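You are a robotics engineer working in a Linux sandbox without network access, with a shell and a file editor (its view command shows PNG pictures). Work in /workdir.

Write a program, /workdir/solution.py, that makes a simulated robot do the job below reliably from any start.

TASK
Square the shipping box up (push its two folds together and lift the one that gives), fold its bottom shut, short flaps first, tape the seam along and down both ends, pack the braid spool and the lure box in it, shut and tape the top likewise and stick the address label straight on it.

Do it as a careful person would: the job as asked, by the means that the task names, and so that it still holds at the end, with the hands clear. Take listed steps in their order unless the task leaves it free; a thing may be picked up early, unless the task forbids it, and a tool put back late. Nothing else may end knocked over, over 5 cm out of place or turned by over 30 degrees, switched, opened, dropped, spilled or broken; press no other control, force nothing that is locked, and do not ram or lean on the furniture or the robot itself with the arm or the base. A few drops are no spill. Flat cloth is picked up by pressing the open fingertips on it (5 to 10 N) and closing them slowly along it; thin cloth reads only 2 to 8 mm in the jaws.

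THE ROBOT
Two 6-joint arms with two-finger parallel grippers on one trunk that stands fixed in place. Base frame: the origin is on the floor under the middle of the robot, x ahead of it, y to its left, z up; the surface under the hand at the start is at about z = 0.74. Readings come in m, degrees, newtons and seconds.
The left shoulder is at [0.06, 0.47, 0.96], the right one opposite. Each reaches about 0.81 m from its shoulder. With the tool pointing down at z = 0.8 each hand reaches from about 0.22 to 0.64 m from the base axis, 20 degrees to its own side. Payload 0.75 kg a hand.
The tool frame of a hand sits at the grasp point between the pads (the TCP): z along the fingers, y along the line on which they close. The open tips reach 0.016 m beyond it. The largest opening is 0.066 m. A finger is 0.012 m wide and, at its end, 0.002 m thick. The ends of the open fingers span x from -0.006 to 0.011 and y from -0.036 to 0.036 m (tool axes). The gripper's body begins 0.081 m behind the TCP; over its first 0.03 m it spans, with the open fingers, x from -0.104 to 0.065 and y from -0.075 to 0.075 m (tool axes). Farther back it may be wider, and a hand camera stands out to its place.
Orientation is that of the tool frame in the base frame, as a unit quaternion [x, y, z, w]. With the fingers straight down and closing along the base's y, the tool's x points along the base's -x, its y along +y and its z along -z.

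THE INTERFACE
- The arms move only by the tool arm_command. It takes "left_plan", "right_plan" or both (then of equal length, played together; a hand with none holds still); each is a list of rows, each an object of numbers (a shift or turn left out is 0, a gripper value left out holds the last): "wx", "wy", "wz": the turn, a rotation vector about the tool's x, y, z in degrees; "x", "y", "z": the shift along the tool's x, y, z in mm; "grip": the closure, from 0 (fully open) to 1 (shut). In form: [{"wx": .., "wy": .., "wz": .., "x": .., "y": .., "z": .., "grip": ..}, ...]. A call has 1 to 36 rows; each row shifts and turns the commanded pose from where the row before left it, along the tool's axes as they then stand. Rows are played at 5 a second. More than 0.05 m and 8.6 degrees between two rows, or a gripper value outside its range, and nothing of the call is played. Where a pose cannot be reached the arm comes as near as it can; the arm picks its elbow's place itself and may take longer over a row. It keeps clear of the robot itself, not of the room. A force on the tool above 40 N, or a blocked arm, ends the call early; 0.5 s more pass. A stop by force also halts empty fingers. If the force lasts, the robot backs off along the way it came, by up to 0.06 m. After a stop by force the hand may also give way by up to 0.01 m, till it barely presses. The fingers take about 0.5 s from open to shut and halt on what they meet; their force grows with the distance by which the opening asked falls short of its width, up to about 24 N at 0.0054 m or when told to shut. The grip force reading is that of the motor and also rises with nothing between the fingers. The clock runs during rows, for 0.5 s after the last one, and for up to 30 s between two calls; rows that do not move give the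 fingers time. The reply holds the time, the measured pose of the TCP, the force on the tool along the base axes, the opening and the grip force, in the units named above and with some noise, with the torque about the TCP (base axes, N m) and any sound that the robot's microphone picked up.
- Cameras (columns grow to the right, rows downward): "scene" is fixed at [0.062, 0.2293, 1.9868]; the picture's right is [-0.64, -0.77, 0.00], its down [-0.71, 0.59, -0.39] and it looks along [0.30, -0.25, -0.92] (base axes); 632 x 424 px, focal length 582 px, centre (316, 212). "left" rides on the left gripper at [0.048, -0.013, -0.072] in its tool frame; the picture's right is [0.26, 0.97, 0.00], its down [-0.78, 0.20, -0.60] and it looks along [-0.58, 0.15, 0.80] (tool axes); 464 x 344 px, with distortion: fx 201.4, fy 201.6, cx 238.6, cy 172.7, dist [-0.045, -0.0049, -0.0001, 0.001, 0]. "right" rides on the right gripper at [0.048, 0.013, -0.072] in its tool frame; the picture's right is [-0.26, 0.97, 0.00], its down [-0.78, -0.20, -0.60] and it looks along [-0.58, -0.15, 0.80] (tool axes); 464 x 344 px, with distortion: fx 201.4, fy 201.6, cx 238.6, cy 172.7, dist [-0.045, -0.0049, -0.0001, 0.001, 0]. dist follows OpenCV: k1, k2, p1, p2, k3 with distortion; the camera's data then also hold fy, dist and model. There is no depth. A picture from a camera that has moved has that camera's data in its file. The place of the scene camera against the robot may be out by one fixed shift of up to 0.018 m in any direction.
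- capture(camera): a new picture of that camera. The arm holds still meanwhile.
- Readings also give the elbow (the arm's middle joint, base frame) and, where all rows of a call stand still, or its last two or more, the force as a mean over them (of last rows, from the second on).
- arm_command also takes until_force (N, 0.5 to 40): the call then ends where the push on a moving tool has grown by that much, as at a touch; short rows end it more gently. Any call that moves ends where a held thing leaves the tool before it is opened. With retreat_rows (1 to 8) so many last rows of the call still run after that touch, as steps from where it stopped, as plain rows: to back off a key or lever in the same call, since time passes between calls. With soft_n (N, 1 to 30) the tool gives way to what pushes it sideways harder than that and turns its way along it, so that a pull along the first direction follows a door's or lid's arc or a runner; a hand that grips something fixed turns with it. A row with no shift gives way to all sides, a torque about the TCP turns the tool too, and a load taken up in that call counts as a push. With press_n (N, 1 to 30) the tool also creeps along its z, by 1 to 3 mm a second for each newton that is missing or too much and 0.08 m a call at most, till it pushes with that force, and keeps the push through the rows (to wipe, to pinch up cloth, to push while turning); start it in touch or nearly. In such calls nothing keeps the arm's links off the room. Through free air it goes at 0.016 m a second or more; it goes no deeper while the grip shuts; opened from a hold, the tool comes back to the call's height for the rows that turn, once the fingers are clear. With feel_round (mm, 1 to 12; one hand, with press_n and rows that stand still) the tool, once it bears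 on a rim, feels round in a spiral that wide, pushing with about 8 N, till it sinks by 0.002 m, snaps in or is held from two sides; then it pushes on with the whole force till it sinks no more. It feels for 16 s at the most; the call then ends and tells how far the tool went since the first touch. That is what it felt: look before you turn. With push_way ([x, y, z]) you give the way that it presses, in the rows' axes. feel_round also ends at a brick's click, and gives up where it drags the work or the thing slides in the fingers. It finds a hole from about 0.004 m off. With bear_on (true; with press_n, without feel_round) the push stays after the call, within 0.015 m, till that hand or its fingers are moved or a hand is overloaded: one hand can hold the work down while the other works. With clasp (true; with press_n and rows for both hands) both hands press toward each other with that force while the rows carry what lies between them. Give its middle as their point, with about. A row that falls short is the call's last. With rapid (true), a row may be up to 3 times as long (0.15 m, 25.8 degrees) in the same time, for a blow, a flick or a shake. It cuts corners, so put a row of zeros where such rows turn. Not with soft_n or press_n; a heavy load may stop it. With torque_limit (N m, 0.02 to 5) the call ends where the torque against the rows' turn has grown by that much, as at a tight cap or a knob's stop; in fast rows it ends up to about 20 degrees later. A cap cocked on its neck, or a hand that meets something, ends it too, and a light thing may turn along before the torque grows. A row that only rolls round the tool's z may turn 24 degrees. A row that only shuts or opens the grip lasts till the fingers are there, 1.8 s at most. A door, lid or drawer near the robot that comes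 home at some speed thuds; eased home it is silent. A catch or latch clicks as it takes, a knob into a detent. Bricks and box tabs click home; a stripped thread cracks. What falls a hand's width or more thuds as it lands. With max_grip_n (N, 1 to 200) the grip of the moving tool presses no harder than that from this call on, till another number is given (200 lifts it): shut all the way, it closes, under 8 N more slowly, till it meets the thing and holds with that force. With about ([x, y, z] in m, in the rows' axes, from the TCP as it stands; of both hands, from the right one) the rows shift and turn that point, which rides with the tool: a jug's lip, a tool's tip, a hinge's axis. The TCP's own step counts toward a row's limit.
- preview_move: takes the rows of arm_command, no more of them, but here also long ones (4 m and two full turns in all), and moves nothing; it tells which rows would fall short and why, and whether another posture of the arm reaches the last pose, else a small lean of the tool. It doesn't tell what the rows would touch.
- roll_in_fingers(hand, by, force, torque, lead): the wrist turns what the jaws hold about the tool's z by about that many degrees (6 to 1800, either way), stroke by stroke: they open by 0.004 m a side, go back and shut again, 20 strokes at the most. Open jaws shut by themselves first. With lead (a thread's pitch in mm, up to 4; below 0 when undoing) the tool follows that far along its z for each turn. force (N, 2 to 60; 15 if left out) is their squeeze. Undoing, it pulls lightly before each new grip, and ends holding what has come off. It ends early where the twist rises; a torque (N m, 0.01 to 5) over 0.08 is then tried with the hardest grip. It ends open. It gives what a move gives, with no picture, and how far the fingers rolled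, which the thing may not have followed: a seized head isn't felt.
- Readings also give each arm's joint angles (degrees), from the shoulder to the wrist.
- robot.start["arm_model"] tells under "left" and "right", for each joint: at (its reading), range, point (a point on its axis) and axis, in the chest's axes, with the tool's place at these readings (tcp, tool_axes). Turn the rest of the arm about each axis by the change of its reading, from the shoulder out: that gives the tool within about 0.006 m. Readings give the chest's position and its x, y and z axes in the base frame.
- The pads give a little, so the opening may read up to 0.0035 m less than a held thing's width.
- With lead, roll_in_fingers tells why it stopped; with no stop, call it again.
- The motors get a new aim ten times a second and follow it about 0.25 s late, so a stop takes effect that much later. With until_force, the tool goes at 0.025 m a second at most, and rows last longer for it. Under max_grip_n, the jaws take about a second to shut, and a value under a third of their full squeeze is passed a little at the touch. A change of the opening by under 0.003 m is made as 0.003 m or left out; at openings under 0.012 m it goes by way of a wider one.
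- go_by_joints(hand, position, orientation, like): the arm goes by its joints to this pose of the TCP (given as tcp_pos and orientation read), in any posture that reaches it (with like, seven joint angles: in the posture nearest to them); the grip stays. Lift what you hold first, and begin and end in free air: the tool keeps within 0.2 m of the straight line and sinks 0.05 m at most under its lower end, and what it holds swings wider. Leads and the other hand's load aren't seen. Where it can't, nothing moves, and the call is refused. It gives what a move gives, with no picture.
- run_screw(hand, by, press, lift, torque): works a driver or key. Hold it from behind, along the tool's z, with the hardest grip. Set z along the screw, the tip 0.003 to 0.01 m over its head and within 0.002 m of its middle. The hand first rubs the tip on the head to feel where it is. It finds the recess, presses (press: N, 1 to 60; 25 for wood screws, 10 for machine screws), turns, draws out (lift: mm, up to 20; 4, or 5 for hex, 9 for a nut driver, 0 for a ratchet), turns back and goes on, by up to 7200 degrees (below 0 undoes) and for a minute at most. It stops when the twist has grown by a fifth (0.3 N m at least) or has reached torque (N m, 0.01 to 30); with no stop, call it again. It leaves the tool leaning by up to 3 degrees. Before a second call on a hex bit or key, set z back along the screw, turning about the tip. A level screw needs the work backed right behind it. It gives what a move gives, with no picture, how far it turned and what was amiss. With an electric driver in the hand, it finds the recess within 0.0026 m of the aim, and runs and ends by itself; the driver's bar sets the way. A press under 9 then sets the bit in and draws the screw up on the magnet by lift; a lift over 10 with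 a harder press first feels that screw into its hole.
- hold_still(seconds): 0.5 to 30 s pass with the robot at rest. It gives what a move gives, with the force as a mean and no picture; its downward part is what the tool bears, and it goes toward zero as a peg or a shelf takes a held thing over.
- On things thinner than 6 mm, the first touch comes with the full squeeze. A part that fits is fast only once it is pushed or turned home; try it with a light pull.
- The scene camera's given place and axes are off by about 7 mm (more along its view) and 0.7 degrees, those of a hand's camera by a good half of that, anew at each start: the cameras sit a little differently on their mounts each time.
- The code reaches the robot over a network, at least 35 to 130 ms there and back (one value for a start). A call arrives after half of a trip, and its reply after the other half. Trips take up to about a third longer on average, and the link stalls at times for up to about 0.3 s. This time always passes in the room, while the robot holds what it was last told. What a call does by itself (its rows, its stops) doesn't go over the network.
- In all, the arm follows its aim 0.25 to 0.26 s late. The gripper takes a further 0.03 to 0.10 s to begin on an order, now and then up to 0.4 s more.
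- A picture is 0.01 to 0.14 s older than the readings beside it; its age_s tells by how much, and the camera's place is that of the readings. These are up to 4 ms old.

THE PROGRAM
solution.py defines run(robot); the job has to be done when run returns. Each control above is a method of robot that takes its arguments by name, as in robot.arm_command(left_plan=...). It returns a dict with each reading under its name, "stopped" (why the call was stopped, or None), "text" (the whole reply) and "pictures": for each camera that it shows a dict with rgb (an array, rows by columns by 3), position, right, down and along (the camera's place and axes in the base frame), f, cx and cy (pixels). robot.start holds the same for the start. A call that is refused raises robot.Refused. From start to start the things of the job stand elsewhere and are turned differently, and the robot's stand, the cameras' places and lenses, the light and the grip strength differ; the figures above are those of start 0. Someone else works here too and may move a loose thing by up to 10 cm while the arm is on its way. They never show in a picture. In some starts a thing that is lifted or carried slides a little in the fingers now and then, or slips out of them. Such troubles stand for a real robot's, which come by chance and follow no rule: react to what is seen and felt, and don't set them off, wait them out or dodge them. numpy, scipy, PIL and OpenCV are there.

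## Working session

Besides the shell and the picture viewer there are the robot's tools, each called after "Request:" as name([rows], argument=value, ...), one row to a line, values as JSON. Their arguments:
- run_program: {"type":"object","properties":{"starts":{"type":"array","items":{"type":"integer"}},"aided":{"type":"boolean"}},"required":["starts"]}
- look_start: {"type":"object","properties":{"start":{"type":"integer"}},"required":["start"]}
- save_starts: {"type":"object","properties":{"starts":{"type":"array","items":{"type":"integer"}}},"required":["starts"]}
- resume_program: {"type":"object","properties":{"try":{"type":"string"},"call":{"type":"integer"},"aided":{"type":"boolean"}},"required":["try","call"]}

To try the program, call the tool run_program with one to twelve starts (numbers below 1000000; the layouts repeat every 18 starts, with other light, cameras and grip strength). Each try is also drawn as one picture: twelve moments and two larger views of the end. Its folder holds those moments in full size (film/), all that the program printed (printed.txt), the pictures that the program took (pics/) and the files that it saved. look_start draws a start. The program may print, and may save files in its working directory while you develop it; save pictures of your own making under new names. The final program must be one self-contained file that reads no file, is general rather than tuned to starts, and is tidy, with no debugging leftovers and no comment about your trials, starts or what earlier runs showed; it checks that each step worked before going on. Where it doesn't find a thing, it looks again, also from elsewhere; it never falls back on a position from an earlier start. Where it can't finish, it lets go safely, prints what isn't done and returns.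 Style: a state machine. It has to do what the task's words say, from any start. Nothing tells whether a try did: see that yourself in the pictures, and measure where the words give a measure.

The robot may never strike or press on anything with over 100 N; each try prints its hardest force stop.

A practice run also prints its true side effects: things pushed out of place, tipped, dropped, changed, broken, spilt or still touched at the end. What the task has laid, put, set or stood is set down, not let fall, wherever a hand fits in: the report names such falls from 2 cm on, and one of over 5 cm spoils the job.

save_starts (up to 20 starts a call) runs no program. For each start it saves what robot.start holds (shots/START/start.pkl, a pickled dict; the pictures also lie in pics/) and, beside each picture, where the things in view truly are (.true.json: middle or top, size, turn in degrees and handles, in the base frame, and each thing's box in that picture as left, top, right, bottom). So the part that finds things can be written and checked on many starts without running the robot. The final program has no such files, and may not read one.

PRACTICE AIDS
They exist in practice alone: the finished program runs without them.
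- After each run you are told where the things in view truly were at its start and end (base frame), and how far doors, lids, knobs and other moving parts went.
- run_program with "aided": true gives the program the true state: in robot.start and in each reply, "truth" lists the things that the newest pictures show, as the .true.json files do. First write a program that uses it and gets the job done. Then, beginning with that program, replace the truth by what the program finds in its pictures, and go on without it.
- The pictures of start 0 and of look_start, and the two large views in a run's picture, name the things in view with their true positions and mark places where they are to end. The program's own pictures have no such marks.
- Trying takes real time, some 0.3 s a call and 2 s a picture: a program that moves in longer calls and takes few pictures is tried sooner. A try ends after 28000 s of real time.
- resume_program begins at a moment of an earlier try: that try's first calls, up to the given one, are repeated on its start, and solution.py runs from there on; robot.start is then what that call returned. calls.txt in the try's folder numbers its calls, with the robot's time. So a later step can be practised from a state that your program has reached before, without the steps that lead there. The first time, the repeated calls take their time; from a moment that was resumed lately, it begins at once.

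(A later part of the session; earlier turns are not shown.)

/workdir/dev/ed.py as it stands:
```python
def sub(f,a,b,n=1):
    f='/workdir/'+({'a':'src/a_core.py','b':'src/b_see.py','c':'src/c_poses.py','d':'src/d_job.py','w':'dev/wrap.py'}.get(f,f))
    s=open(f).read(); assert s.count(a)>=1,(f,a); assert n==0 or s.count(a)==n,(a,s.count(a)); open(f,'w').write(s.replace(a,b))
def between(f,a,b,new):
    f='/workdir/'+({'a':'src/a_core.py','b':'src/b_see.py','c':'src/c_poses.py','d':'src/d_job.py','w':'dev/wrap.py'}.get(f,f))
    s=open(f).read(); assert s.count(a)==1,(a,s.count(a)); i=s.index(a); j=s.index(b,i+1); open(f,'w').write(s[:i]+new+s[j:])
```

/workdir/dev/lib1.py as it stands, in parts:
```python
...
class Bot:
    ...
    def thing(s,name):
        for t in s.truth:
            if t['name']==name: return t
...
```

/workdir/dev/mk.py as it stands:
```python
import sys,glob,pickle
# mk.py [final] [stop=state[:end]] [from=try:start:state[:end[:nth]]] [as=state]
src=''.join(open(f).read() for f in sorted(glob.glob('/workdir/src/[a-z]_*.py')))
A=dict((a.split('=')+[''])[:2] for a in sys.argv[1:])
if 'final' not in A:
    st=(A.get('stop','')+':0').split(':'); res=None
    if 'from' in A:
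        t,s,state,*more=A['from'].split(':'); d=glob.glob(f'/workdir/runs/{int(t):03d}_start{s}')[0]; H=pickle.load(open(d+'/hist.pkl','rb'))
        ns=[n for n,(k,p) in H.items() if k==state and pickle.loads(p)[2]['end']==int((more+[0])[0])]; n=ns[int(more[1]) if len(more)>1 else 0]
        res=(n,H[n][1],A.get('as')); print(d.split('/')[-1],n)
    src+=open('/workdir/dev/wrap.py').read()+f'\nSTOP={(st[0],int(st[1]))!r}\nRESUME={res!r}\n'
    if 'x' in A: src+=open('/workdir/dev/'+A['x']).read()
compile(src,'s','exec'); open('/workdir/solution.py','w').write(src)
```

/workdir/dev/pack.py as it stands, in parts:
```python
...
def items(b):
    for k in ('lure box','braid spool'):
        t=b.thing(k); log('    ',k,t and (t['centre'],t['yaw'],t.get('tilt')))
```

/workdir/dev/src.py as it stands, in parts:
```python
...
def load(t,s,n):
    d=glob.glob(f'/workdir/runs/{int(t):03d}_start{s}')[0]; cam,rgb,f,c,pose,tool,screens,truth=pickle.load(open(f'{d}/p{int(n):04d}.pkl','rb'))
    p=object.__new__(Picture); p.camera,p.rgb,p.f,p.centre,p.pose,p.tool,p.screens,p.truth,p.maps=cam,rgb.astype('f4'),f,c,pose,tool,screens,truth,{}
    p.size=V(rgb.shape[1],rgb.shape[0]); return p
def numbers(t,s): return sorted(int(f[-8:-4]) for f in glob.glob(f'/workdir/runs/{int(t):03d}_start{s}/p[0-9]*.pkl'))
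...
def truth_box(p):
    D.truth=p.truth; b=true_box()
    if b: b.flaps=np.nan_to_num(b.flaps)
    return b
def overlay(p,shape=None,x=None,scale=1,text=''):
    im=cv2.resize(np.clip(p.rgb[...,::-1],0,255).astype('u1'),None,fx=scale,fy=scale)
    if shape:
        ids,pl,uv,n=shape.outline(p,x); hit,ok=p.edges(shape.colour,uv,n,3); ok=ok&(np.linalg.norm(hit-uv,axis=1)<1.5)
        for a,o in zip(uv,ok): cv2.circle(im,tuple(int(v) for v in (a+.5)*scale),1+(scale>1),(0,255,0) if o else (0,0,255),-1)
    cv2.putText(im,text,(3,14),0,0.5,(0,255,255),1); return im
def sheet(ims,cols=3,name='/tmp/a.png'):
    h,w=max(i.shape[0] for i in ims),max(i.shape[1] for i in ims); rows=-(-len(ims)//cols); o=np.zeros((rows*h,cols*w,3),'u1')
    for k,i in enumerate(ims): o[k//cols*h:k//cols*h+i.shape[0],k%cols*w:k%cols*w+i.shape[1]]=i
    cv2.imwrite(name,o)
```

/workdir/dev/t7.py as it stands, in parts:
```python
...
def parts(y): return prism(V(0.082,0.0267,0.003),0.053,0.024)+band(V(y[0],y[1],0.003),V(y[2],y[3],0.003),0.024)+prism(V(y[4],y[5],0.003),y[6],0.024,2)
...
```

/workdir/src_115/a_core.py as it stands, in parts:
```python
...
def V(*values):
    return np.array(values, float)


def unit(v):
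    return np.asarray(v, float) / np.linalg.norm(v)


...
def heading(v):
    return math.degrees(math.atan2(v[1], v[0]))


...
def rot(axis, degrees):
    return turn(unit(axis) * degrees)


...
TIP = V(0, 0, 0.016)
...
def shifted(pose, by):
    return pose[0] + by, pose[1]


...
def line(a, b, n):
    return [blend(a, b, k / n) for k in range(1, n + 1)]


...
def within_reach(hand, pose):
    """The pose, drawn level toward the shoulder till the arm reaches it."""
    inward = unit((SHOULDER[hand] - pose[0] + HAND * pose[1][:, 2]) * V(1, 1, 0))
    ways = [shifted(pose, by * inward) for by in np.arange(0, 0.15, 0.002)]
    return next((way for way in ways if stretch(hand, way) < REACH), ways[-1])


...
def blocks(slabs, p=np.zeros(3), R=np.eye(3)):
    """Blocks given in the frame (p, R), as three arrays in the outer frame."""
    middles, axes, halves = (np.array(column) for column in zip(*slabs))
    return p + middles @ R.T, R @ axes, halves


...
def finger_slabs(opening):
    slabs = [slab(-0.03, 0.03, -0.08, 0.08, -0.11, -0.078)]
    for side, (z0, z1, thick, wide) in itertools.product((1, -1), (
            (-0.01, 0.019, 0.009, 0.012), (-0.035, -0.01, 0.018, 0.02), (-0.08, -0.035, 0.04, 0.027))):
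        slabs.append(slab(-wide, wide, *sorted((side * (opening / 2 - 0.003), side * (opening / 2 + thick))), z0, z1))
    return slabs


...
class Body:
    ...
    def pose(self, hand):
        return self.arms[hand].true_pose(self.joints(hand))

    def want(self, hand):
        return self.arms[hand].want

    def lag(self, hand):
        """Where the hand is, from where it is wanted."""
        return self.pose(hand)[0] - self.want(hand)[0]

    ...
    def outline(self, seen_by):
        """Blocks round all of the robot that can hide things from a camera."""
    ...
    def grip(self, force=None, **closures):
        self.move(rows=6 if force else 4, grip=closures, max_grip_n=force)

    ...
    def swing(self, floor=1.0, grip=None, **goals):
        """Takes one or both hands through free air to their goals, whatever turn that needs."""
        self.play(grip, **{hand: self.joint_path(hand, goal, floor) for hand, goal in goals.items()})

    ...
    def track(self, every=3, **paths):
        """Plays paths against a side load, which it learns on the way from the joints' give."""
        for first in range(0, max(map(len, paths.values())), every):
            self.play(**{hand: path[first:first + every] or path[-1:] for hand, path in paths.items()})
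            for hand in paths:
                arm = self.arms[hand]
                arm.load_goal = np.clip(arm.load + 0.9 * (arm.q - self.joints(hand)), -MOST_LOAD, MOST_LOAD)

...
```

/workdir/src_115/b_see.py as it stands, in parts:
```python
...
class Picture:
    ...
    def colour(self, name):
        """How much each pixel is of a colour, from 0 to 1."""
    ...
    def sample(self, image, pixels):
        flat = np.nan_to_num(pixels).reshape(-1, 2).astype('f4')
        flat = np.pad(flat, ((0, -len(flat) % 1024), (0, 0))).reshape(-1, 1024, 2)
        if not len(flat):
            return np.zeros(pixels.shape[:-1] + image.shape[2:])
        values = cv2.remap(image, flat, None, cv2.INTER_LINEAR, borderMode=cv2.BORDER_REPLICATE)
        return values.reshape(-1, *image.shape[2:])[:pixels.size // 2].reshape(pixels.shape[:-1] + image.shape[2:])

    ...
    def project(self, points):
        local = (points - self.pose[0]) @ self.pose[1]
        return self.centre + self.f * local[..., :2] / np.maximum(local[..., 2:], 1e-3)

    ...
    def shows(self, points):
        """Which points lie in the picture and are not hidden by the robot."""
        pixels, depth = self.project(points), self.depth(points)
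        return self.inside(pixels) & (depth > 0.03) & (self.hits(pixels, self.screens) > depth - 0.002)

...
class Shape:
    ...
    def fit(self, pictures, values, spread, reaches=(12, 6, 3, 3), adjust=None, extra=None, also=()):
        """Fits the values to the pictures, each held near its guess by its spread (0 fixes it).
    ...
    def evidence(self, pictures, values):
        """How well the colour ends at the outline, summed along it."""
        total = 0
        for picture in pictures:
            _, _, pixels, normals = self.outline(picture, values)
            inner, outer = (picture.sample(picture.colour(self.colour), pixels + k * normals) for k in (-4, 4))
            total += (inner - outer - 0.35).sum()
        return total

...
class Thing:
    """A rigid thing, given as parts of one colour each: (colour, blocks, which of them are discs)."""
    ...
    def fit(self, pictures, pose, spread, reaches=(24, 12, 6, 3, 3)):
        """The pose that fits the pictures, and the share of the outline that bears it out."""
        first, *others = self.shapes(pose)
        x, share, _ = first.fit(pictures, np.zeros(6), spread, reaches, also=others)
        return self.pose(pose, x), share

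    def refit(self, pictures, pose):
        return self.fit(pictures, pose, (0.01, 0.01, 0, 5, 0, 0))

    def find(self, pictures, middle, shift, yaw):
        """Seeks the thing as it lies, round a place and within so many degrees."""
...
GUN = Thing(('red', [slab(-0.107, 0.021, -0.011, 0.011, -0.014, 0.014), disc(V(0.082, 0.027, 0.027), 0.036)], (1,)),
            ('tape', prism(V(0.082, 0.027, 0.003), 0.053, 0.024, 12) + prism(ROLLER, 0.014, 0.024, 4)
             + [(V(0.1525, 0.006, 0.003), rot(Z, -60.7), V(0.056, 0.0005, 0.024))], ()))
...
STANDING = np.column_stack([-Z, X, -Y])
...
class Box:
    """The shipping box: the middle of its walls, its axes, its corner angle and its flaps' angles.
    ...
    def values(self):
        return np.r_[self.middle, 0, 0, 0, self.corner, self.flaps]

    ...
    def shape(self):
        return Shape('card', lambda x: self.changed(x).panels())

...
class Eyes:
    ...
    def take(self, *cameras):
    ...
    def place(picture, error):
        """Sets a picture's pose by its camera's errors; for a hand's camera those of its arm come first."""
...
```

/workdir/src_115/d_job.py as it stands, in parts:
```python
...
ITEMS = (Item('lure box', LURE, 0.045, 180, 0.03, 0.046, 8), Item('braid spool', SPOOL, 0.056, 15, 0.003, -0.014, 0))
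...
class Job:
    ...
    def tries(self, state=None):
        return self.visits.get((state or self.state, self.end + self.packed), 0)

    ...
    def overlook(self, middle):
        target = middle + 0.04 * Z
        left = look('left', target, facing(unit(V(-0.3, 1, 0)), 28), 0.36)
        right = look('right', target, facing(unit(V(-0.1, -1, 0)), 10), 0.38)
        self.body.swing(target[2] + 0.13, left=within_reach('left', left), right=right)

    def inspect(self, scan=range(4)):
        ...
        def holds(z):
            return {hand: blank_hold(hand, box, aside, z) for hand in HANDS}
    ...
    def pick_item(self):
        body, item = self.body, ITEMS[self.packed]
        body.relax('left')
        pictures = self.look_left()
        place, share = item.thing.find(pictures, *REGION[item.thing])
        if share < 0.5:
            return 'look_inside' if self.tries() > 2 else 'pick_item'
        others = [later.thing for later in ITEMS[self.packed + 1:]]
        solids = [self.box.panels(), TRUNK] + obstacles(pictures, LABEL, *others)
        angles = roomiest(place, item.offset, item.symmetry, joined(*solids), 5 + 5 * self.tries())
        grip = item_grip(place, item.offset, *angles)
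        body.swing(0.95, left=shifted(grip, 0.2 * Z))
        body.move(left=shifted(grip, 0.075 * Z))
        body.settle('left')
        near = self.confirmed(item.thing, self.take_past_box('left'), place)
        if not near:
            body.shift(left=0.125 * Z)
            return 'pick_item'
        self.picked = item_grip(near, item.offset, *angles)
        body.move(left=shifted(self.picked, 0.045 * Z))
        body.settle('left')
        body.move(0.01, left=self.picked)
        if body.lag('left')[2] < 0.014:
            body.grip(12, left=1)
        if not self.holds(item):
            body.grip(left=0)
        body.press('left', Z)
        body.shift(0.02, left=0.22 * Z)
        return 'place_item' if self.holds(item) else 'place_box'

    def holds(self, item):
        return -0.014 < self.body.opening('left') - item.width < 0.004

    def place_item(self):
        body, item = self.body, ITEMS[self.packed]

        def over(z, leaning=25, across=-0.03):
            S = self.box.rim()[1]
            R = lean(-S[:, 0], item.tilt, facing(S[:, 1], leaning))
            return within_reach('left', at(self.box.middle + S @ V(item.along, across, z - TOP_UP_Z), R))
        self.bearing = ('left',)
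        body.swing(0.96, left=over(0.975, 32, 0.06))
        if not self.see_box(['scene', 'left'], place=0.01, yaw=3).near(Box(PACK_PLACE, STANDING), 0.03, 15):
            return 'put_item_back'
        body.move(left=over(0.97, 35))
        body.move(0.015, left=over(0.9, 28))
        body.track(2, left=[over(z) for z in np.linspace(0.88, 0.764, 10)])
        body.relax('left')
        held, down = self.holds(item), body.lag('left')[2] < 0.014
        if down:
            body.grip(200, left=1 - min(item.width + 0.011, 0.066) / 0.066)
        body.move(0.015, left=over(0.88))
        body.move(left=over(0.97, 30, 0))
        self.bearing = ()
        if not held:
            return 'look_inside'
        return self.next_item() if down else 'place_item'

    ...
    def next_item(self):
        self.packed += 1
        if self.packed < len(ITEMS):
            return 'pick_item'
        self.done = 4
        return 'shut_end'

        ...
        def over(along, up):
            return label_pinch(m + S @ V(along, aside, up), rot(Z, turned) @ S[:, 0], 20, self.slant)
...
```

```bash
cd /workdir/dev; cat src.py; cat v.py; ls ../runs/116_start65/p04*.pkl | head
```

```text
import glob,pickle,time,sys,json
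exec(''.join(open(f).read() for f in sorted(glob.glob('/workdir/src/[a-z]_*.py'))))
np.set_printoptions(suppress=True,linewidth=200)
class Fake:
    """replays one reading and picture"""
    def __init__(s,rd): s.start=rd
    def capture(s,camera): return dict(s.rd,text='',pictures={camera:s.pic})
def replay(data,body=None,eyes=None):
    f=Fake(data[0][2]); body=body or Body(f); body.robot=f; eyes=eyes or Eyes(body); pics=[]
    for cam,p,rd,*_ in data: f.rd,f.pic=rd,p; pics+=eyes.take(cam)
    return body,eyes,pics
def show(pic,shape,x,name,scale=1,reach=3):
    im=cv2.resize(np.clip(pic.rgb[...,::-1],0,255).astype('u1'),None,fx=scale,fy=scale)
    ids,pl,uv,n=shape.outline(pic,x); hit,ok=pic.edges(shape.colour,uv,n,reach); ok=ok&(np.linalg.norm(hit-uv,axis=1)<1.5)
    for a,o in zip(uv,ok): cv2.circle(im,tuple(int(v) for v in (a+.5)*scale),1+(scale>1),(0,255,0) if o else (0,0,255),-1)
    cv2.imwrite(name,im)
def load(t,s,n):
    d=glob.glob(f'/workdir/runs/{int(t):03d}_start{s}')[0]; cam,rgb,f,c,pose,tool,screens,truth=pickle.load(open(f'{d}/p{int(n):04d}.pkl','rb'))
    p=object.__new__(Picture); p.camera,p.rgb,p.f,p.centre,p.pose,p.tool,p.screens,p.truth,p.maps=cam,rgb.astype('f4'),f,c,pose,tool,screens,truth,{}
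    p.size=V(rgb.shape[1],rgb.shape[0]); return p
def numbers(t,s): return sorted(int(f[-8:-4]) for f in glob.glob(f'/workdir/runs/{int(t):03d}_start{s}/p[0-9]*.pkl'))
_w=open('/workdir/dev/wrap.py').read(); exec(_w[_w.index('class D:'):_w.index('_call=Body.call')])
def truth_box(p):
    D.truth=p.truth; b=true_box()
    if b: b.flaps=np.nan_to_num(b.flaps)
    return b
def overlay(p,shape=None,x=None,scale=1,text=''):
    im=cv2.resize(np.clip(p.rgb[...,::-1],0,255).astype('u1'),None,fx=scale,fy=scale)
    if shape:
        ids,pl,uv,n=shape.outline(p,x); hit,ok=p.edges(shape.colour,uv,n,3); ok=ok&(np.linalg.norm(hit-uv,axis=1)<1.5)
        for a,o in zip(uv,ok): cv2.circle(im,tuple(int(v) for v in (a+.5)*scale),1+(scale>1),(0,255,0) if o else (0,0,255),-1)
    cv2.putText(im,text,(3,14),0,0.5,(0,255,255),1); return im
def sheet(ims,cols=3,name='/tmp/a.png'):
    h,w=max(i.shape[0] for i in ims),max(i.shape[1] for i in ims); rows=-(-len(ims)//cols); o=np.zeros((rows*h,cols*w,3),'u1')
    for k,i in enumerate(ims): o[k//cols*h:k//cols*h+i.shape[0],k%cols*w:k%cols*w+i.shape[1]]=i
    cv2.imwrite(name,o)
from src import *
# v.py try start n n n [b] [c3] [s1.0]
a=sys.argv[3:]; o={x[0]:x[1:] for x in a if x[0].isalpha()}; N=numbers(*sys.argv[1:3]); ns=[]
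for x in a:
    if x[0]=='-': ns+=N[int(x):]
    elif ':' in x: lo,hi=map(int,x.split(':')); ns+=[n for n in N if lo<=n<=hi]
    elif x[0].isdigit(): ns.append(int(x))
ims=[]
for n in ns:
    p=load(*sys.argv[1:3],n); b=truth_box(p) if 'b' in o else None; s=float(o.get('s',1))*(0.78 if p.camera=='scene' else 1)
    if 'k' in o and p.camera[0] not in o['k']: continue
    ims.append(overlay(p,b and b.shape(),b and b.values(),s,f'{n} {p.camera}'))
sheet(ims,int(o.get('c',3)))
../runs/116_start65/p0401.pkl
../runs/116_start65/p0402.pkl
../runs/116_start65/p0403.pkl
../runs/116_start65/p0405.pkl
../runs/116_start65/p0411.pkl
../runs/116_start65/p0412.pkl
../runs/116_start65/p0413.pkl
../runs/116_start65/p0415.pkl
../runs/116_start65/p0421.pkl
../runs/116_start65/p0422.pkl
```

```bash
cd /workdir/dev; cat > /tmp/t.py <<'E'
import sys; sys.path.insert(0,'/workdir/dev')
from src import *
P=[load(116,65,n) for n in (401,402,403)]
b=Box((0.397,-0.108,0.793),rot(Z,-35)@STANDING,91,[1,85,2,10,90,90,90,90])
sh=b.shape()
for a in range(-50,91,10):
    x=b.values(); x[10]=a
    print(a,[round(sh.evidence([p],x),1) for p in P])
x=b.values(); x2=x.copy(); x2[10]=85
sheet([overlay(p,sh,xx,0.78 if p.camera=='scene' else 1) for xx in (x,x2) for p in P])
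E
python3 /tmp/t.py
```

```text
-50 [np.float32(22.5), np.float32(5.8), np.float32(32.8)]
-40 [np.float32(23.1), np.float32(13.4), np.float32(33.1)]
-30 [np.float32(22.8), np.float32(15.4), np.float32(33.2)]
-20 [np.float32(23.5), np.float32(18.3), np.float32(34.9)]
-10 [np.float32(25.0), np.float32(19.1), np.float32(36.7)]
0 [np.float32(37.6), np.float32(20.9), np.float32(37.5)]
10 [np.float32(48.7), np.float32(21.0), np.float32(37.2)]
20 [np.float32(41.0), np.float32(20.6), np.float32(37.3)]
30 [np.float32(41.0), np.float32(20.6), np.float32(40.5)]
40 [np.float32(41.0), np.float32(20.6), np.float32(39.3)]
50 [np.float32(41.0), np.float32(20.6), np.float32(39.3)]
60 [np.float32(40.7), np.float32(20.6), np.float32(39.3)]
70 [np.float32(40.6), np.float32(20.6), np.float32(39.3)]
80 [np.float32(40.7), np.float32(20.6), np.float32(39.3)]
90 [np.float32(40.8), np.float32(20.6), np.float32(39.3)]
```

View /tmp/a.png

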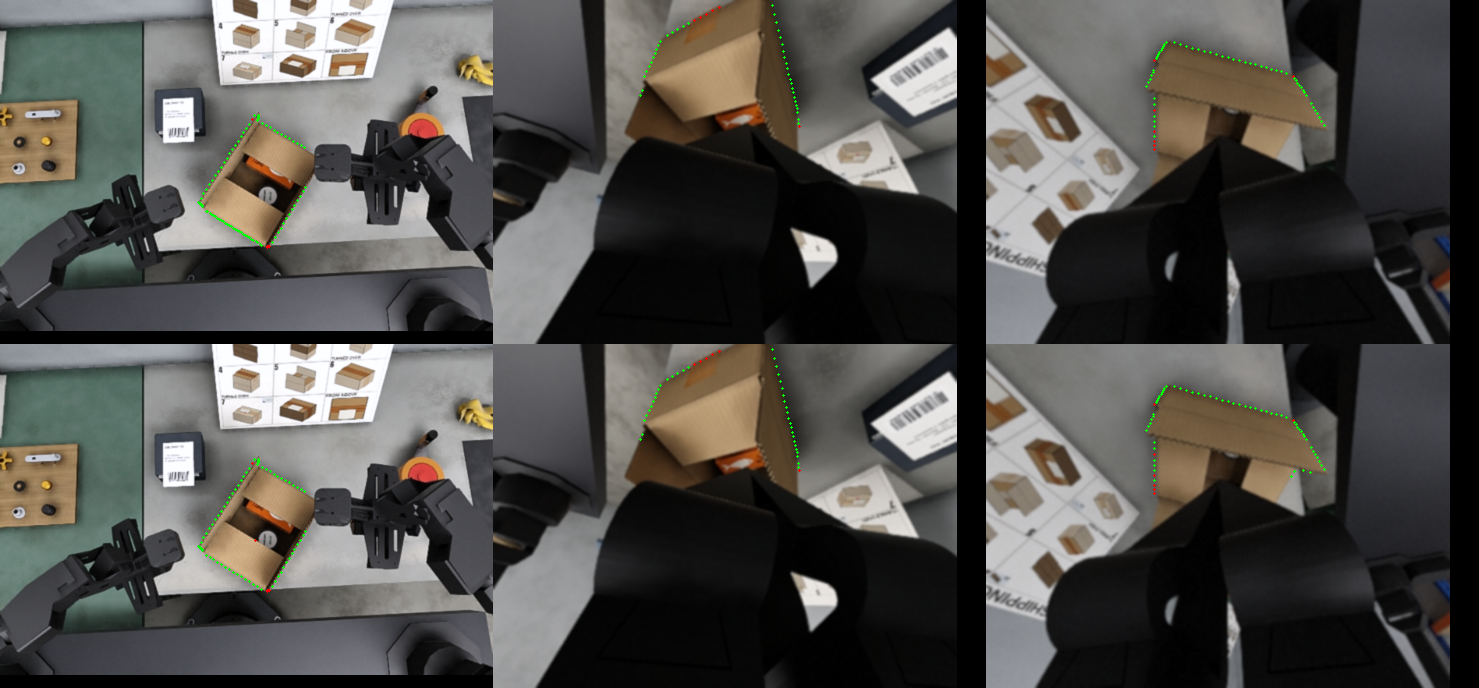

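```bash
cd /workdir/dev; ls ../runs/116_start54 | grep -v "^p0"; python3 v.py 116 54 535:544 c3; grep -rh "side effects" ../runs/*/*.txt 2>/dev/null | sort | uniq -c | head
```

```text
calls.txt
film
film.png
hist.pkl
log.txt
pics
printed.txt
solution.py
```

View /tmp/a.png

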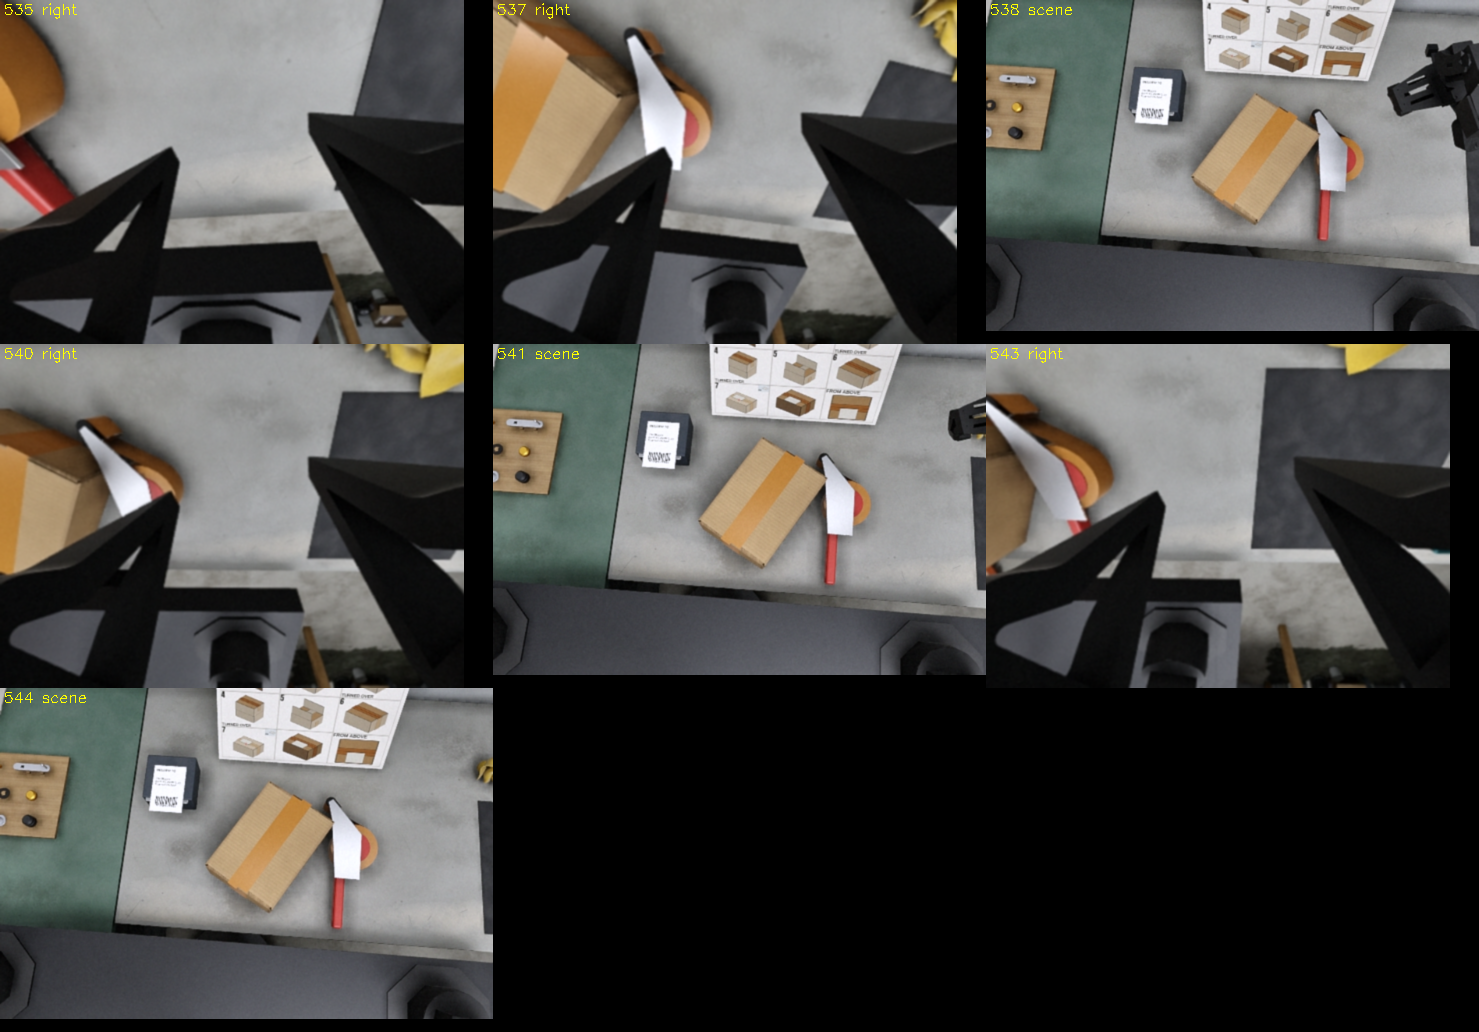

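```bash
cd /workdir/dev; cat > /tmp/t.py <<'E'
import sys; sys.path.insert(0,'/workdir/dev')
from src import *
ims=[]
for s,ns in ((59,(320,321,314)),(55,(317,318,311)),(55,(341,342,335))):
    for n in ns:
        N=numbers(116,s); n=min(N,key=lambda k:abs(k-n))
        p=load(116,s,n); ims.append(overlay(p,None,None,0.78 if p.camera=='scene' else 1,f'{s} {n}'))
sheet(ims)
E
python3 /tmp/t.py
```

```text
(no output)
```

View /tmp/a.png

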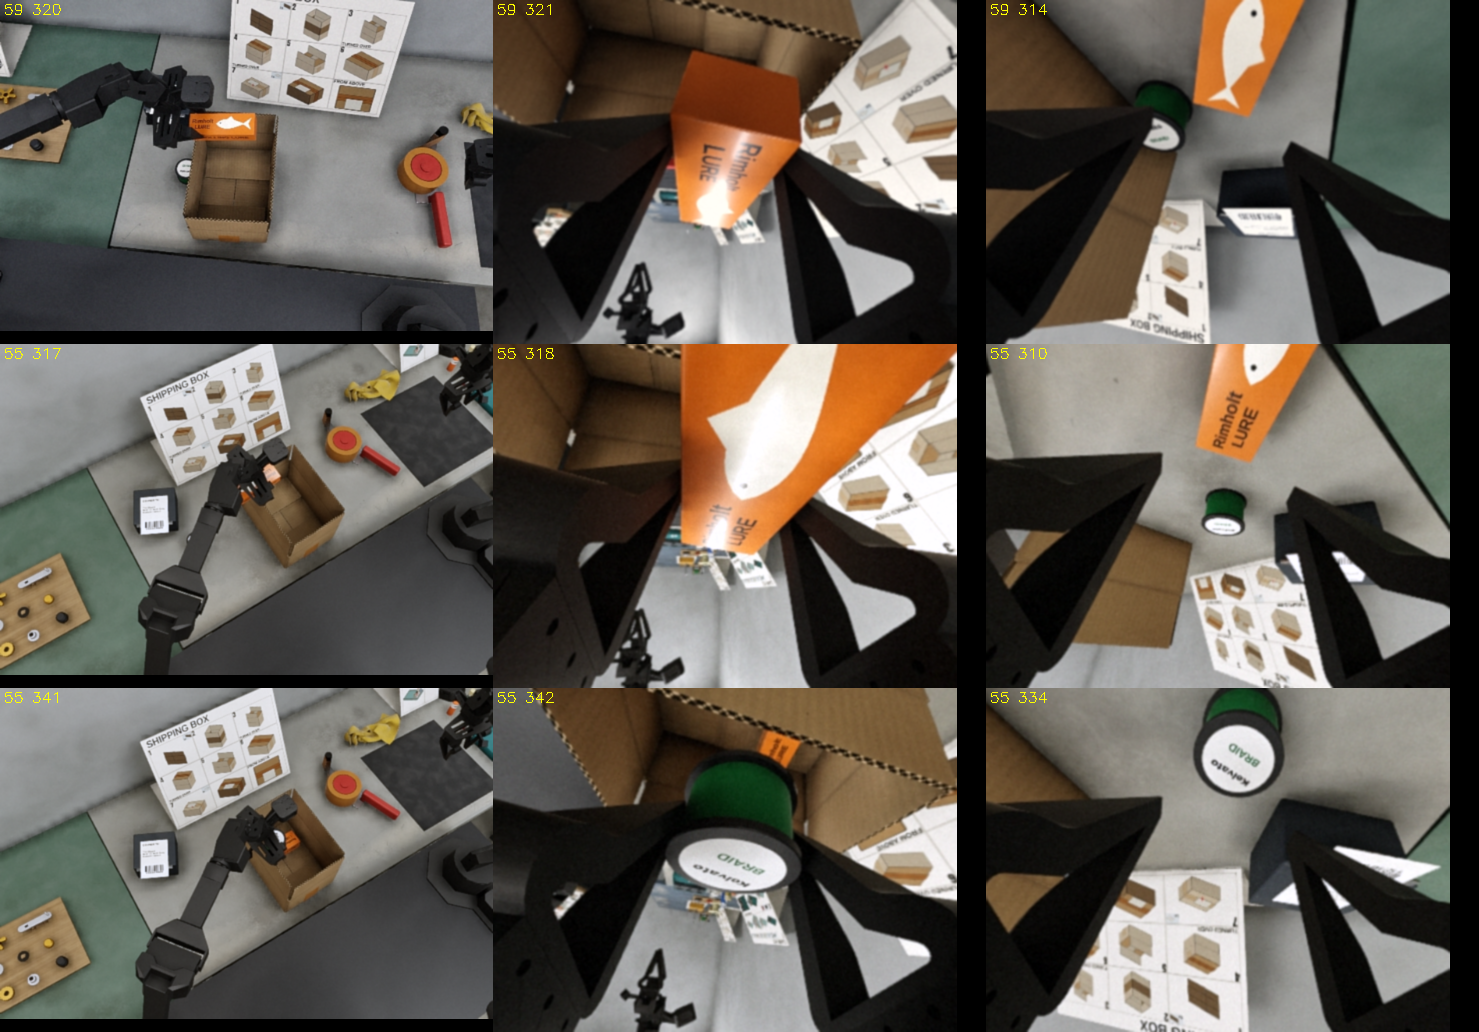

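```bash
cd /workdir/dev; cat > inhand.py <<'E'
from src import *
from multiprocessing import Pool
def cases():
    for t in (109,110,111,116):
        for d in sorted(glob.glob(f'/workdir/runs/{t}_start*')):
            s=d.split('start')[1]; H=pickle.load(open(d+'/hist.pkl','rb'))
            for n,(k,p) in H.items():
                if k=='place_item':
                    J=pickle.loads(p)[2]; N=[m for m in numbers(t,s) if n<m<n+6]
                    if len(N)>1 and J.get('picked') is not None: yield t,s,N[1],J['packed'],J['picked']
def one(c):
    t,s,n,k,picked=c; item=ITEMS[k]; p=load(t,s,n)
    P,R=p.tool; M=picked[1]@R.T
    p.pose=picked[0]+M@(p.pose[0]-P),M@p.pose[1]
    p.screens=blocks(finger_slabs(item.width-0.002),*picked)
    toward=unit(np.cross(picked[1][:,1],Z)); toward*=np.sign(toward@picked[1][:,0])
    c0=picked[0]+picked[1]@TIP+item.offset*toward-0.015*Z; G=rot(Z,heading(toward)); o=f'{t} {s:>2} {k}'
    for sh in ((0,-0.05,-0.025,0.025,0.05) if k==0 else (0,)):
        g=(c0+sh*toward,G); near,share=item.thing.fit([p],g,(0.02,0.01,0.003,5,3,3),(40,24,12,6,3,3))
        o+=f' | {sh*1000:.0f}: {(near[0]-g[0])@toward*1000:4.0f} {share:.2f}'
        if sh==0:
            near,share=item.thing.refit([p],g); o+=f' ({(near[0]-g[0])@toward*1000:3.0f} {share:.2f})'
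    return o
with Pool(6) as P: print('\n'.join(sorted(P.map(one,list(cases())),key=lambda o:o.split()[2])))
E
python3 inhand.py | awk '$3==0{print} $3==1{printf "%s:%s/%s%s%s%s ",$2,$6,$7,$8,$9,$10}'
```

```text
110 36 0 | 0:   -1 0.65 ( -1 0.67) | -50:    4 0.22 | -25:   23 0.61 | 25:  -21 0.65 | 50:    1 0.40
110 36 0 | 0:   -0 0.62 ( -0 0.62) | -50:    2 0.24 | -25:   24 0.69 | 25:  -20 0.61 | 50:   16 0.40
110 37 0 | 0:  -10 0.59 (-11 0.46) | -50:   27 0.38 | -25:    7 0.58 | 25:  -30 0.62 | 50:   -9 0.40
110 37 0 | 0:   -8 0.62 (-12 0.62) | -50:   25 0.43 | -25:   16 0.60 | 25:  -28 0.71 | 50:   -9 0.35
110 40 0 | 0:   -4 0.58 ( -8 0.54) | -50:    3 0.41 | -25:   19 0.61 | 25:  -24 0.52 | 50:   14 0.35
110 41 0 | 0:   -7 0.65 ( -2 0.70) | -50:    5 0.32 | -25:   23 0.68 | 25:  -27 0.65 | 50:   -4 0.40
110 45 0 | 0:   -3 0.73 ( -5 0.56) | -50:   32 0.45 | -25:   23 0.71 | 25:  -23 0.75 | 50:   -6 0.45
110 46 0 | 0:   -4 0.60 ( -1 0.52) | -50:   -2 0.29 | -25:   21 0.60 | 25:  -21 0.59 | 50:   -0 0.35
110 47 0 | 0:   -2 0.61 ( -3 0.57) | -50:    5 0.21 | -25:   17 0.57 | 25:  -22 0.59 | 50:  -33 0.35
110 51 0 | 0:   -3 0.67 ( -2 0.62) | -50:    3 0.30 | -25:   17 0.59 | 25:  -24 0.62 | 50:    1 0.38
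110 62 0 | 0:   -5 0.60 ( -8 0.56) | -50:    3 0.53 | -25:   17 0.52 | 25:  -24 0.54 | 50:   14 0.25
110 62 0 | 0:   -4 0.58 ( -4 0.62) | -50:    7 0.48 | -25:   20 0.57 | 25:  -22 0.61 | 50:    0 0.38
110 62 0 | 0:   -5 0.58 ( -5 0.54) | -50:    7 0.44 | -25:   14 0.54 | 25:  -23 0.61 | 50:   -1 0.48
111 38 0 | 0:    0 0.52 ( -0 0.47) | -50:   32 0.28 | -25:   20 0.58 | 25:  -20 0.48 | 50:   -9 0.43
111 42 0 | 0:   -0 0.68 ( -3 0.56) | -50:    9 0.23 | -25:   -7 0.31 | 25:  -23 0.64 | 50:   13 0.45
111 42 0 | 0:   -2 0.70 ( -1 0.56) | -50:    4 0.25 | -25:   23 0.70 | 25:  -26 0.69 | 50:   23 0.55
111 49 0 | 0:   -7 0.67 ( -3 0.62) | -50:   43 0.64 | -25:   18 0.71 | 25:  -20 0.64 | 50:  -38 0.65
111 50 0 | 0:    0 0.61 (  1 0.50) | -50:    2 0.23 | -25:   19 0.58 | 25:  -20 0.61 | 50:    3 0.40
111 52 0 | 0:   -6 0.67 ( -1 0.60) | -50:    3 0.36 | -25:   18 0.71 | 25:  -19 0.57 | 50:    1 0.35
111 53 0 | 0:   -2 0.62 ( -4 0.62) | -50:   42 0.67 | -25:   16 0.58 | 25:  -24 0.64 | 50:  -40 0.50
111 54 0 | 0:   -4 0.60 ( -7 0.58) | -50:   36 0.52 | -25:   15 0.57 | 25:  -23 0.64 | 50:  -39 0.63
111 58 0 | 0:   -4 0.54 ( -5 0.52) | -50:    0 0.30 | -25:   17 0.57 | 25:  -25 0.54 | 50:   -2 0.33
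116 39 0 | 0:    1 0.70 (  3 0.77) | -50:   34 0.44 | -25:   25 0.75 | 25:  -15 0.76 | 50:  -31 0.64
116 42 0 | 0:   -4 0.68 (-11 0.48) | -50:    2 0.24 | -25:   11 0.48 | 25:  -27 0.67 | 50:   -2 0.50
116 49 0 | 0:   -2 0.62 ( -2 0.62) | -50:   17 0.28 | -25:   18 0.67 | 25:  -19 0.64 | 50:  -38 0.67
116 54 0 | 0:   -4 0.62 ( -7 0.64) | -50:    4 0.27 | -25:   17 0.67 | 25:  -23 0.67 | 50:   -1 0.45
116 55 0 | 0:   -2 0.61 ( -5 0.60) | -50:   36 0.42 | -25:   16 0.55 | 25:  -24 0.57 | 50:   -4 0.45
116 56 0 | 0:   -0 0.52 ( -1 0.57) | -50:   37 0.57 | -25:   18 0.55 | 25:  -19 0.58 | 50:   -9 0.30
116 59 0 | 0:  -59 0.45 (  2 0.19) | -50:    0 0.56 | -25:    2 0.44 | 25:  -21 0.28 | 50:   -8 0.10
116 65 0 | 0:   -1 0.64 (  0 0.59) | -50:   -2 0.17 | -25:   21 0.64 | 25:  -23 0.73 | 50:   -0 0.25
36:1/1.00(-20.38) 37:0/1.00(10.56) 40:1/0.97(-00.91) 41:-1/0.78(-60.41) 45:-1/1.00(-20.41) 46:-1/0.94(-20.66) 47:1/0.94(-00.72) 51:-2/1.00(-10.97) 62:3/0.81(160.47) 38:-1/1.00(01.00) 42:-2/0.91(-70.53) 49:-0/0.97(-20.44) 50:-1/0.94(-00.94) 52:-0/1.00(-30.44) 53:1/0.94(00.69) 54:-2/1.00(-40.66) 58:-2/0.97(-70.31) 39:-2/1.00(-50.38) 42:-2/0.88(-30.47) 49:-1/0.97(-30.41) 54:4/1.00(41.00) 55:1/1.00(-10.53) 56:-0/1.00(-30.31) 65:-1/1.00(-20.66) 
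```

```bash
cd /workdir; (dev/S 110 36 37 62; dev/S 111 42) | sed 's/(LIM.-[0-9]*) //g; s/| .*//' | grep -o "^[0-9]*:\|PlBo.*ShEn" | cut -c1-300; for s in 39 42 49 54 55 56 65; do awk '/^== place_item/{f=1;printf "\n%s:", "'$s'"} /^== /&&!/place_item/{f=0} f&&/\|l/{printf " %s/%s",$6,$10}' runs/116_start$s/log.txt; done;  for s in 36 37 62; do awk '/^== place_item/{f=1;printf "\n%s:", "'$s'"} /^== /&&!/place_item/{f=0} f&&/\|l/{printf " %s/%s",$6,$10}' runs/110_start$s/log.txt; done
```

```text
36:
PlBo406 (T-60,0,Fa) PiIt411 PlIt425 PlIt437 PiIt450 PlIt463 ShEn
37:
PlBo284 (T-60,0,Fa) PiIt289 PlIt303 PlIt315 PiIt328 PlIt340 ShEn
62:
PlBo286 (T-60,0,Fa) PiIt291 PlIt303 PlIt315 PlIt327 PiIt340 PlBo352 PiIt357 PlIt371 ShEn
42:
PlBo327 (T-60,0,Fa) PiIt332 PlIt345 PuItBa348 PlBo352 (T-60,0,Fa) PiIt357 PlBo368 (T-60,0,Fa) PiIt373 PlIt387 PiIt400 PlIt411 ShEn

39: 989/0 985/2 917/3 885/4 855/-1 826/-4 801/-3 783/4 776/-2 889/-6 977/-6
39: 990/2 985/2 917/2 884/2 855/-1 829/-1 805/0 778/-1 774/-5 888/-6 979/-5
42: 990/1 985/2 916/2 883/1 855/-1 828/-1 801/-3 776/-3 772/-6 888/-6 977/-6
42: 991/2 986/3 919/5 884/3 856/0 831/1 806/1 775/-3 776/-2 889/-5 980/-4
49: 991/3 990/7 920/6 883/2 859/4 829/-1 800/-4 782/4 780/2 881/-14 980/-4
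49: 992/4 989/5 920/5 887/5 857/1 831/1 804/-1 776/-3 776/-2 890/-4 980/-4
54: 990/1 986/3 920/6 889/8 853/-2 831/1 802/-2 781/3 777/-1 889/-5 980/-4
54: 991/2 986/3 923/9 883/2 857/1 832/2 806/2 779/0 776/-2 889/-6 981/-3
55: 992/4 989/6 922/8 889/7 866/11 830/0 804/0 791/13 790/12 892/-2 981/-2
55: 991/2 985/2 918/3 886/4 856/0 834/3 803/-1 783/5 781/3 889/-6 980/-4
56: 994/6 989/6 921/7 890/9 857/1 833/3 806/2 779/1 776/-3 892/-2 981/-3
56: 991/2 988/5 919/5 887/5 857/2 832/2 806/2 781/3 780/1 893/-1 981/-3
65: 992/3 988/5 921/7 886/4 864/8 827/-3 800/-4 779/1 780/1 890/-4 981/-3
65: 990/1 986/2 919/5 885/4 857/1 831/1 804/0 777/-1 776/-2 890/-5 981/-3
36: 994/6 965/-18 902/-12 866/-16 853/-3 842/12 802/-2 807/29 874/-20 981/-3
36: 985/-4 989/6 920/6 868/-14 856/0 818/-11 812/8 786/7 780/2 892/-2 982/-2
36: 989/0 984/1 917/3 880/-2 860/4 832/2 805/1 777/-1 777/-2 889/-5 978/-6
37: 991/2 973/-10 907/-7 879/-3 853/-3 822/-8 814/10 807/29 880/-14 981/-2
37: 984/-5 976/-7 906/-8 874/-8 856/0 825/-5 811/7 786/8 781/3 884/-11 978/-6
37: 990/1 986/3 919/5 887/5 856/0 836/6 803/-1 776/-2 776/-2 890/-4 980/-4
62: 991/2 962/-21 895/-19 864/-18 844/-12 831/1 799/-5 807/29 863/-31 976/-7
62: 982/-6 964/-19 892/-22 859/-22 840/-16 839/9 791/-14 794/16 860/-34 976/-8
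62: 982/-7 984/1 899/-15 860/-22 861/6 821/-9 812/8 785/7 784/5 869/-26 978/-6
62: 991/2 987/4 918/4 885/4 858/2 837/7 808/4 782/3 777/-2 899/5 978/-6
```

```bash
cd /workdir; F=1 C=200 dev/R 116 55 315 327; F=1 C=200 dev/R 116 65 346 351
```

```text
#315 |l 357 308 988 e 0 3 -2 F 1 0 -4 w44.0 L 342 330 977 y113 t0
== place_item end 1
#316 |l 415 -21 992 e 1 -1 4 F -6 7 -2 w44.0 L 415 3 979 y91 t11 || 369 -90 792 y1 c92 [1 1 1 -1 90 90 90 90]
      seen 371 -89 793 y0 c92 [2 1 -0 -1 90 90 90 90]
#319 |l 412 -106 989 e -1 1 6 F -10 13 -4 w44.0 LIMl 0 L 412 -84 977 y90 t14
#320 |l 414 -107 922 e 3 0 8 F -6 8 -1 w44.0 LIMl 0 L 414 -83 911 y92 t9
#321 |l 412 -107 889 e 2 -1 7 F 1 -2 2 w44.0 LIMl 0 L 412 -82 879 y92 t8
#322 |l 414 -113 866 e 2 -4 11 F -1 1 1 w44.0 LIMl 0 L 414 -89 856 y92 t9
#323 |l 413 -110 830 e 0 0 0 F 2 -2 2 w44.0 LIMl 0 L 413 -86 821 y92 t8
#324 |l 413 -113 804 e -2 -1 0 F -0 2 1 w44.0 LIMl 0 L 413 -89 795 y92 t8
#325 |l 415 -113 791 e 0 -1 13 F -4 5 1 w44.0 LIMl 0 L 415 -89 782 y92 t8
#326 |l 415 -115 790 e 1 -3 12 F 4 -6 1 w56.0 LIMl 0 L 416 -90 765 y92 t0
#327 |l 410 -104 892 e 1 0 -2 F 3 -3 -4 w56.0 LIMl 0 || 369 -90 793 y1 c92 [1 1 1 -1 90 90 90 90]
#346 |l 410 -107 886 e 3 0 4 F 0 -1 2 w44.0 LIMl 0 L 412 -86 873 y-89 t9
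#347 |l 411 -112 864 e 2 -1 8 F -0 0 1 w44.0 LIMl 0 L 413 -92 851 y-89 t9
#348 |l 409 -111 827 e 0 0 -3 F -0 -1 1 w44.0 LIMl 1 L 411 -90 814 y-89 t8
#349 |l 407 -110 800 e -2 1 -4 F -8 13 2 w44.0 LIMl 1 L 410 -88 787 y-89 t7
#350 |l 408 -110 779 e -1 1 1 F -3 5 1 w44.0 LIMl 2 L 411 -89 766 y-89 t8
#351 |l 409 -111 780 e 0 0 1 F 2 -3 2 w56.0 LIMl 2 L 414 -89 765 y-89 t0
```

```bash
cd /workdir/dev; cat > ev.py <<'E'
from src import *
from multiprocessing import Pool
def cases():
    for t in map(int,sys.argv[1:]):
        for d in sorted(glob.glob(f'/workdir/runs/{t}_start*')):
            s=d.split('start')[1]; H=pickle.load(open(d+'/hist.pkl','rb')); ks=sorted(H); N=numbers(t,s)
            for n,m in zip(ks,ks[1:]):
                if H[n][0] in('shut_end','fold_short_flaps') and all(k in N for k in (m-2,m-1,m)): yield t,s,m,H[n][0],pickle.loads(H[m][1])[2]['box'][2]
def ev(sh,P,x):
    a=b=0
    for p in P:
        _,_,px,nn=sh.outline(p,x); i,o=(p.sample(p.colour('card'),px+k*nn) for k in (-4,4)); v=i-o-0.35
        a+=v.sum(); b+=(v/(np.linalg.norm(px[:,None]-px,axis=2)<4).sum(1)).sum()
    return V(a,b)
def one(c):
    t,s,m,st,B=c; P=[load(t,s,k) for k in (m-2,m-1,m)]; b=Box(B['middle'],B['axes'],B['corner'],B['flaps'])
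    folded=st=='fold_short_flaps' or b.flaps[1]>60
    if folded: b.flaps[[1,3]]=85
    sh=b.shape(); x=b.values(); e0=ev(sh,P,x); out=[]
    for f in (1,3):
        wrong=range(-50,41,10) if folded else range(60,91,10)
        out.append(e0-np.max([ev(sh,P,np.where(np.arange(15)==7+f,a,x)) for a in wrong],0))
    return folded,np.array(out),(t,s,m)
with Pool(6) as P: R=P.map(one,list(cases()))
for fo in (True,False):
    A=np.array([r[1] for r in R if r[0]==fo]); print('folded',fo,len(A))
    for f in (0,1):
        for k in (0,1): print(' flap',f,'new' if k else 'old',np.sort(A[:,f,k])[:8].round(1),np.median(A[:,f,k]).round(1))
E
python3 ev.py 110 111 116
```

```text
folded True 85
 flap 0 old [-35.3 -34.3 -33.8 -33.5 -33.5 -32.8 -32.7 -31.3] 0.0
 flap 0 new [-31.6 -29.7 -29.4 -28.8 -28.6 -28.5 -27.3 -26.8] 0.0
 flap 1 old [-15.4 -13.9  -9.   -7.9  -6.5  -5.9  -5.8  -5.4] 0.0
 flap 1 new [-12.1  -8.8  -6.   -2.3  -1.6  -1.2  -1.2  -1.2] 0.0
folded False 34
 flap 0 old [ 1.4 14.1 20.8 21.3 21.5 22.1 22.5 24.6] 31.4
 flap 0 new [ 1.4  9.8 14.5 15.3 16.1 17.1 17.1 17.2] 23.5
 flap 1 old [0.  0.6 0.8 1.9 2.5 4.  5.1 5.5] 7.9
 flap 1 new [-2.6  0.   0.8  1.   2.1  2.3  2.4  4.9] 6.4
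```

```bash
cd /workdir/dev; python3 - <<'E'
s=open('ev.py').read()
s=s.replace("folded=st=='fold_short_flaps' or b.flaps[1]>60","T=[truth_box(p) for p in P]; folded=max(max(k.flaps[[1,3]]) for k in T if k)>60")
s+="print([(r[2],r[1][:,1].round(1)) for r in R if r[0] and r[1][:,1].min()<-1.5])\n"
open('ev.py','w').write(s)
E
python3 ev.py 110 111 116
```

```text
folded True 68
 flap 0 old [-5.  -2.3 -1.9 -1.7 -1.7 -1.2 -1.1 -1. ] 2.5
 flap 0 new [-0.8 -0.7 -0.6 -0.6 -0.3 -0.3 -0.3 -0.3] 2.7
 flap 1 old [-7.9 -6.5 -5.9 -5.8 -5.4 -4.4 -0.7 -0.7] 0.4
 flap 1 new [-0.4 -0.4 -0.3 -0.3 -0.3 -0.3 -0.2 -0.2] 0.4
folded False 51
 flap 0 old [ 1.4 14.1 17.2 20.7 20.8 21.3 21.3 21.5] 31.1
 flap 0 new [ 1.4  9.8 13.5 14.5 15.3 16.1 17.1 17.1] 23.5
 flap 1 old [-1.1 -1.1 -1.  -0.7 -0.1  0.   0.   0.6] 6.9
 flap 1 new [-2.6 -0.1  0.   0.   0.1  0.2  0.6  0.6] 5.7
[]
```

```bash
cd /workdir; python3 - <<'E'
import sys; sys.path.insert(0,'dev')
from ed import *
sub('b','''"""How well the colour ends at the outline, summed along it."""''','''"""How well the colour ends at the outline, summed along it; edges that fall together count once."""''')
sub('b',"total += (inner - outer - 0.35).sum()","""crowd = (np.linalg.norm(pixels[:, None] - pixels, axis=2) < 4).sum(1)
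            total += ((inner - outer - 0.35) / crowd).sum()""")
sub('d',"self.body.swing(target[2] + 0.13, left=within_reach('left', left), right=right)","self.body.swing(target[2] + 0.13, left=within_reach('left', left), right=right)\n        self.body.grip(left=0, right=0)")
sub('d',"""        if not self.holds(item):
            body.grip(left=0)
""","""        if not (self.holds(item) and self.gripped_as_seen(item, near)):
            body.grip(left=0)
""")
sub('d',"""    def place_item(self):
""",'''    def gripped_as_seen(self, item, place):
        """Whether the item between the fingers still lay in its place when they shut."""
        pictures = self.eyes.take('left')
        fits = {by: item.thing.fit(pictures, shifted(place, by * place[1][:, 0]), (0.02, 0.01, 0.003, 5, 3, 3),
                                   (40, 24, 12, 6, 3, 3)) for by in (0, -0.05, 0.05)}
        (p, _), _ = fits[max(fits, key=lambda by: fits[by][1] - 1.6 * abs(by))]
        return abs((p - place[0]) @ self.picked[1][:, 0]) < 0.01 + 0.002 * self.tries()

    def place_item(self):
''')
sub('d',"""        body.track(2, left=[over(z) for z in np.linspace(0.88, 0.764, 10)])
""","""        for z in *np.linspace(0.87, 0.764, 5), 0.764:
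            body.track(left=line(body.want('left'), over(z), 2))
            if body.lag('left')[2] > 0.022:
                break
""")
sub('d',"return self.next_item() if down else 'place_item'","return self.next_item() if down else 'put_item_back'")
E
python3 dev/mk.py; cd dev; cat > /tmp/t.py <<'E'
import sys; sys.path.insert(0,'/workdir/dev')
from src import *
F=Thing(('red',[GUN.parts[0][1][0]],()))
for a,b in ((537,538),(540,541),(543,544),(421,422)):
    P=[load(116,54,n) for n in (a,b)]
    t=time.time(); (p,R),sh=F.find(P,V(0.4,-0.49,0.769),0.25,50); print(p.round(3),round(heading(R[:,0])),sh,time.time()-t)
    for q in P:
        pts=p+np.array([(0.082,y,0.027) for y in (0.05,0.02,-0.01,-0.05)])@R.T
        print('  ',q.sample(q.colour('red'),q.project(pts)).round(2),q.shows(pts))
print([t for t in load(116,54,538).truth if 'gun' in t['name']])
E
python3 /tmp/t.py
```

```text
[ 0.325 -0.279  0.769] -2 0.8064516129032258 0.82879638671875
   [0. 0. 0. 1.] [ True  True  True  True]
   [0.13 0.01 0.   1.  ] [ True  True  True  True]
[ 0.325 -0.279  0.769] -2 0.8064516129032258 0.7878701686859131
   [0. 0. 0. 1.] [ True  True False False]
   [0.15 0.   0.   1.  ] [ True  True  True  True]
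[ 0.312 -0.278  0.769] -2 0.7101449275362319 0.8257095813751221
   [0.   0.06 0.   1.  ] [ True  True  True  True]
   [0.05 0.04 0.   1.  ] [ True  True  True  True]
[ 0.364 -0.518  0.769] 9 0.9153846153846154 0.8507919311523438
   [1.   1.   0.57 0.  ] [ True  True  True  True]
   [1.   1.   0.02 0.  ] [ True  True  True  True]
[{'name': 'red tape gun', 'centre': [0.38, -0.297, 0.767], 'size': [0.307, 0.125, 0.058], 'yaw': -1.0, 'tilt': 176, 'foot_top_z': [0.727, 0.808], 'handles': [[0.287, -0.278, 0.761]]}]
```

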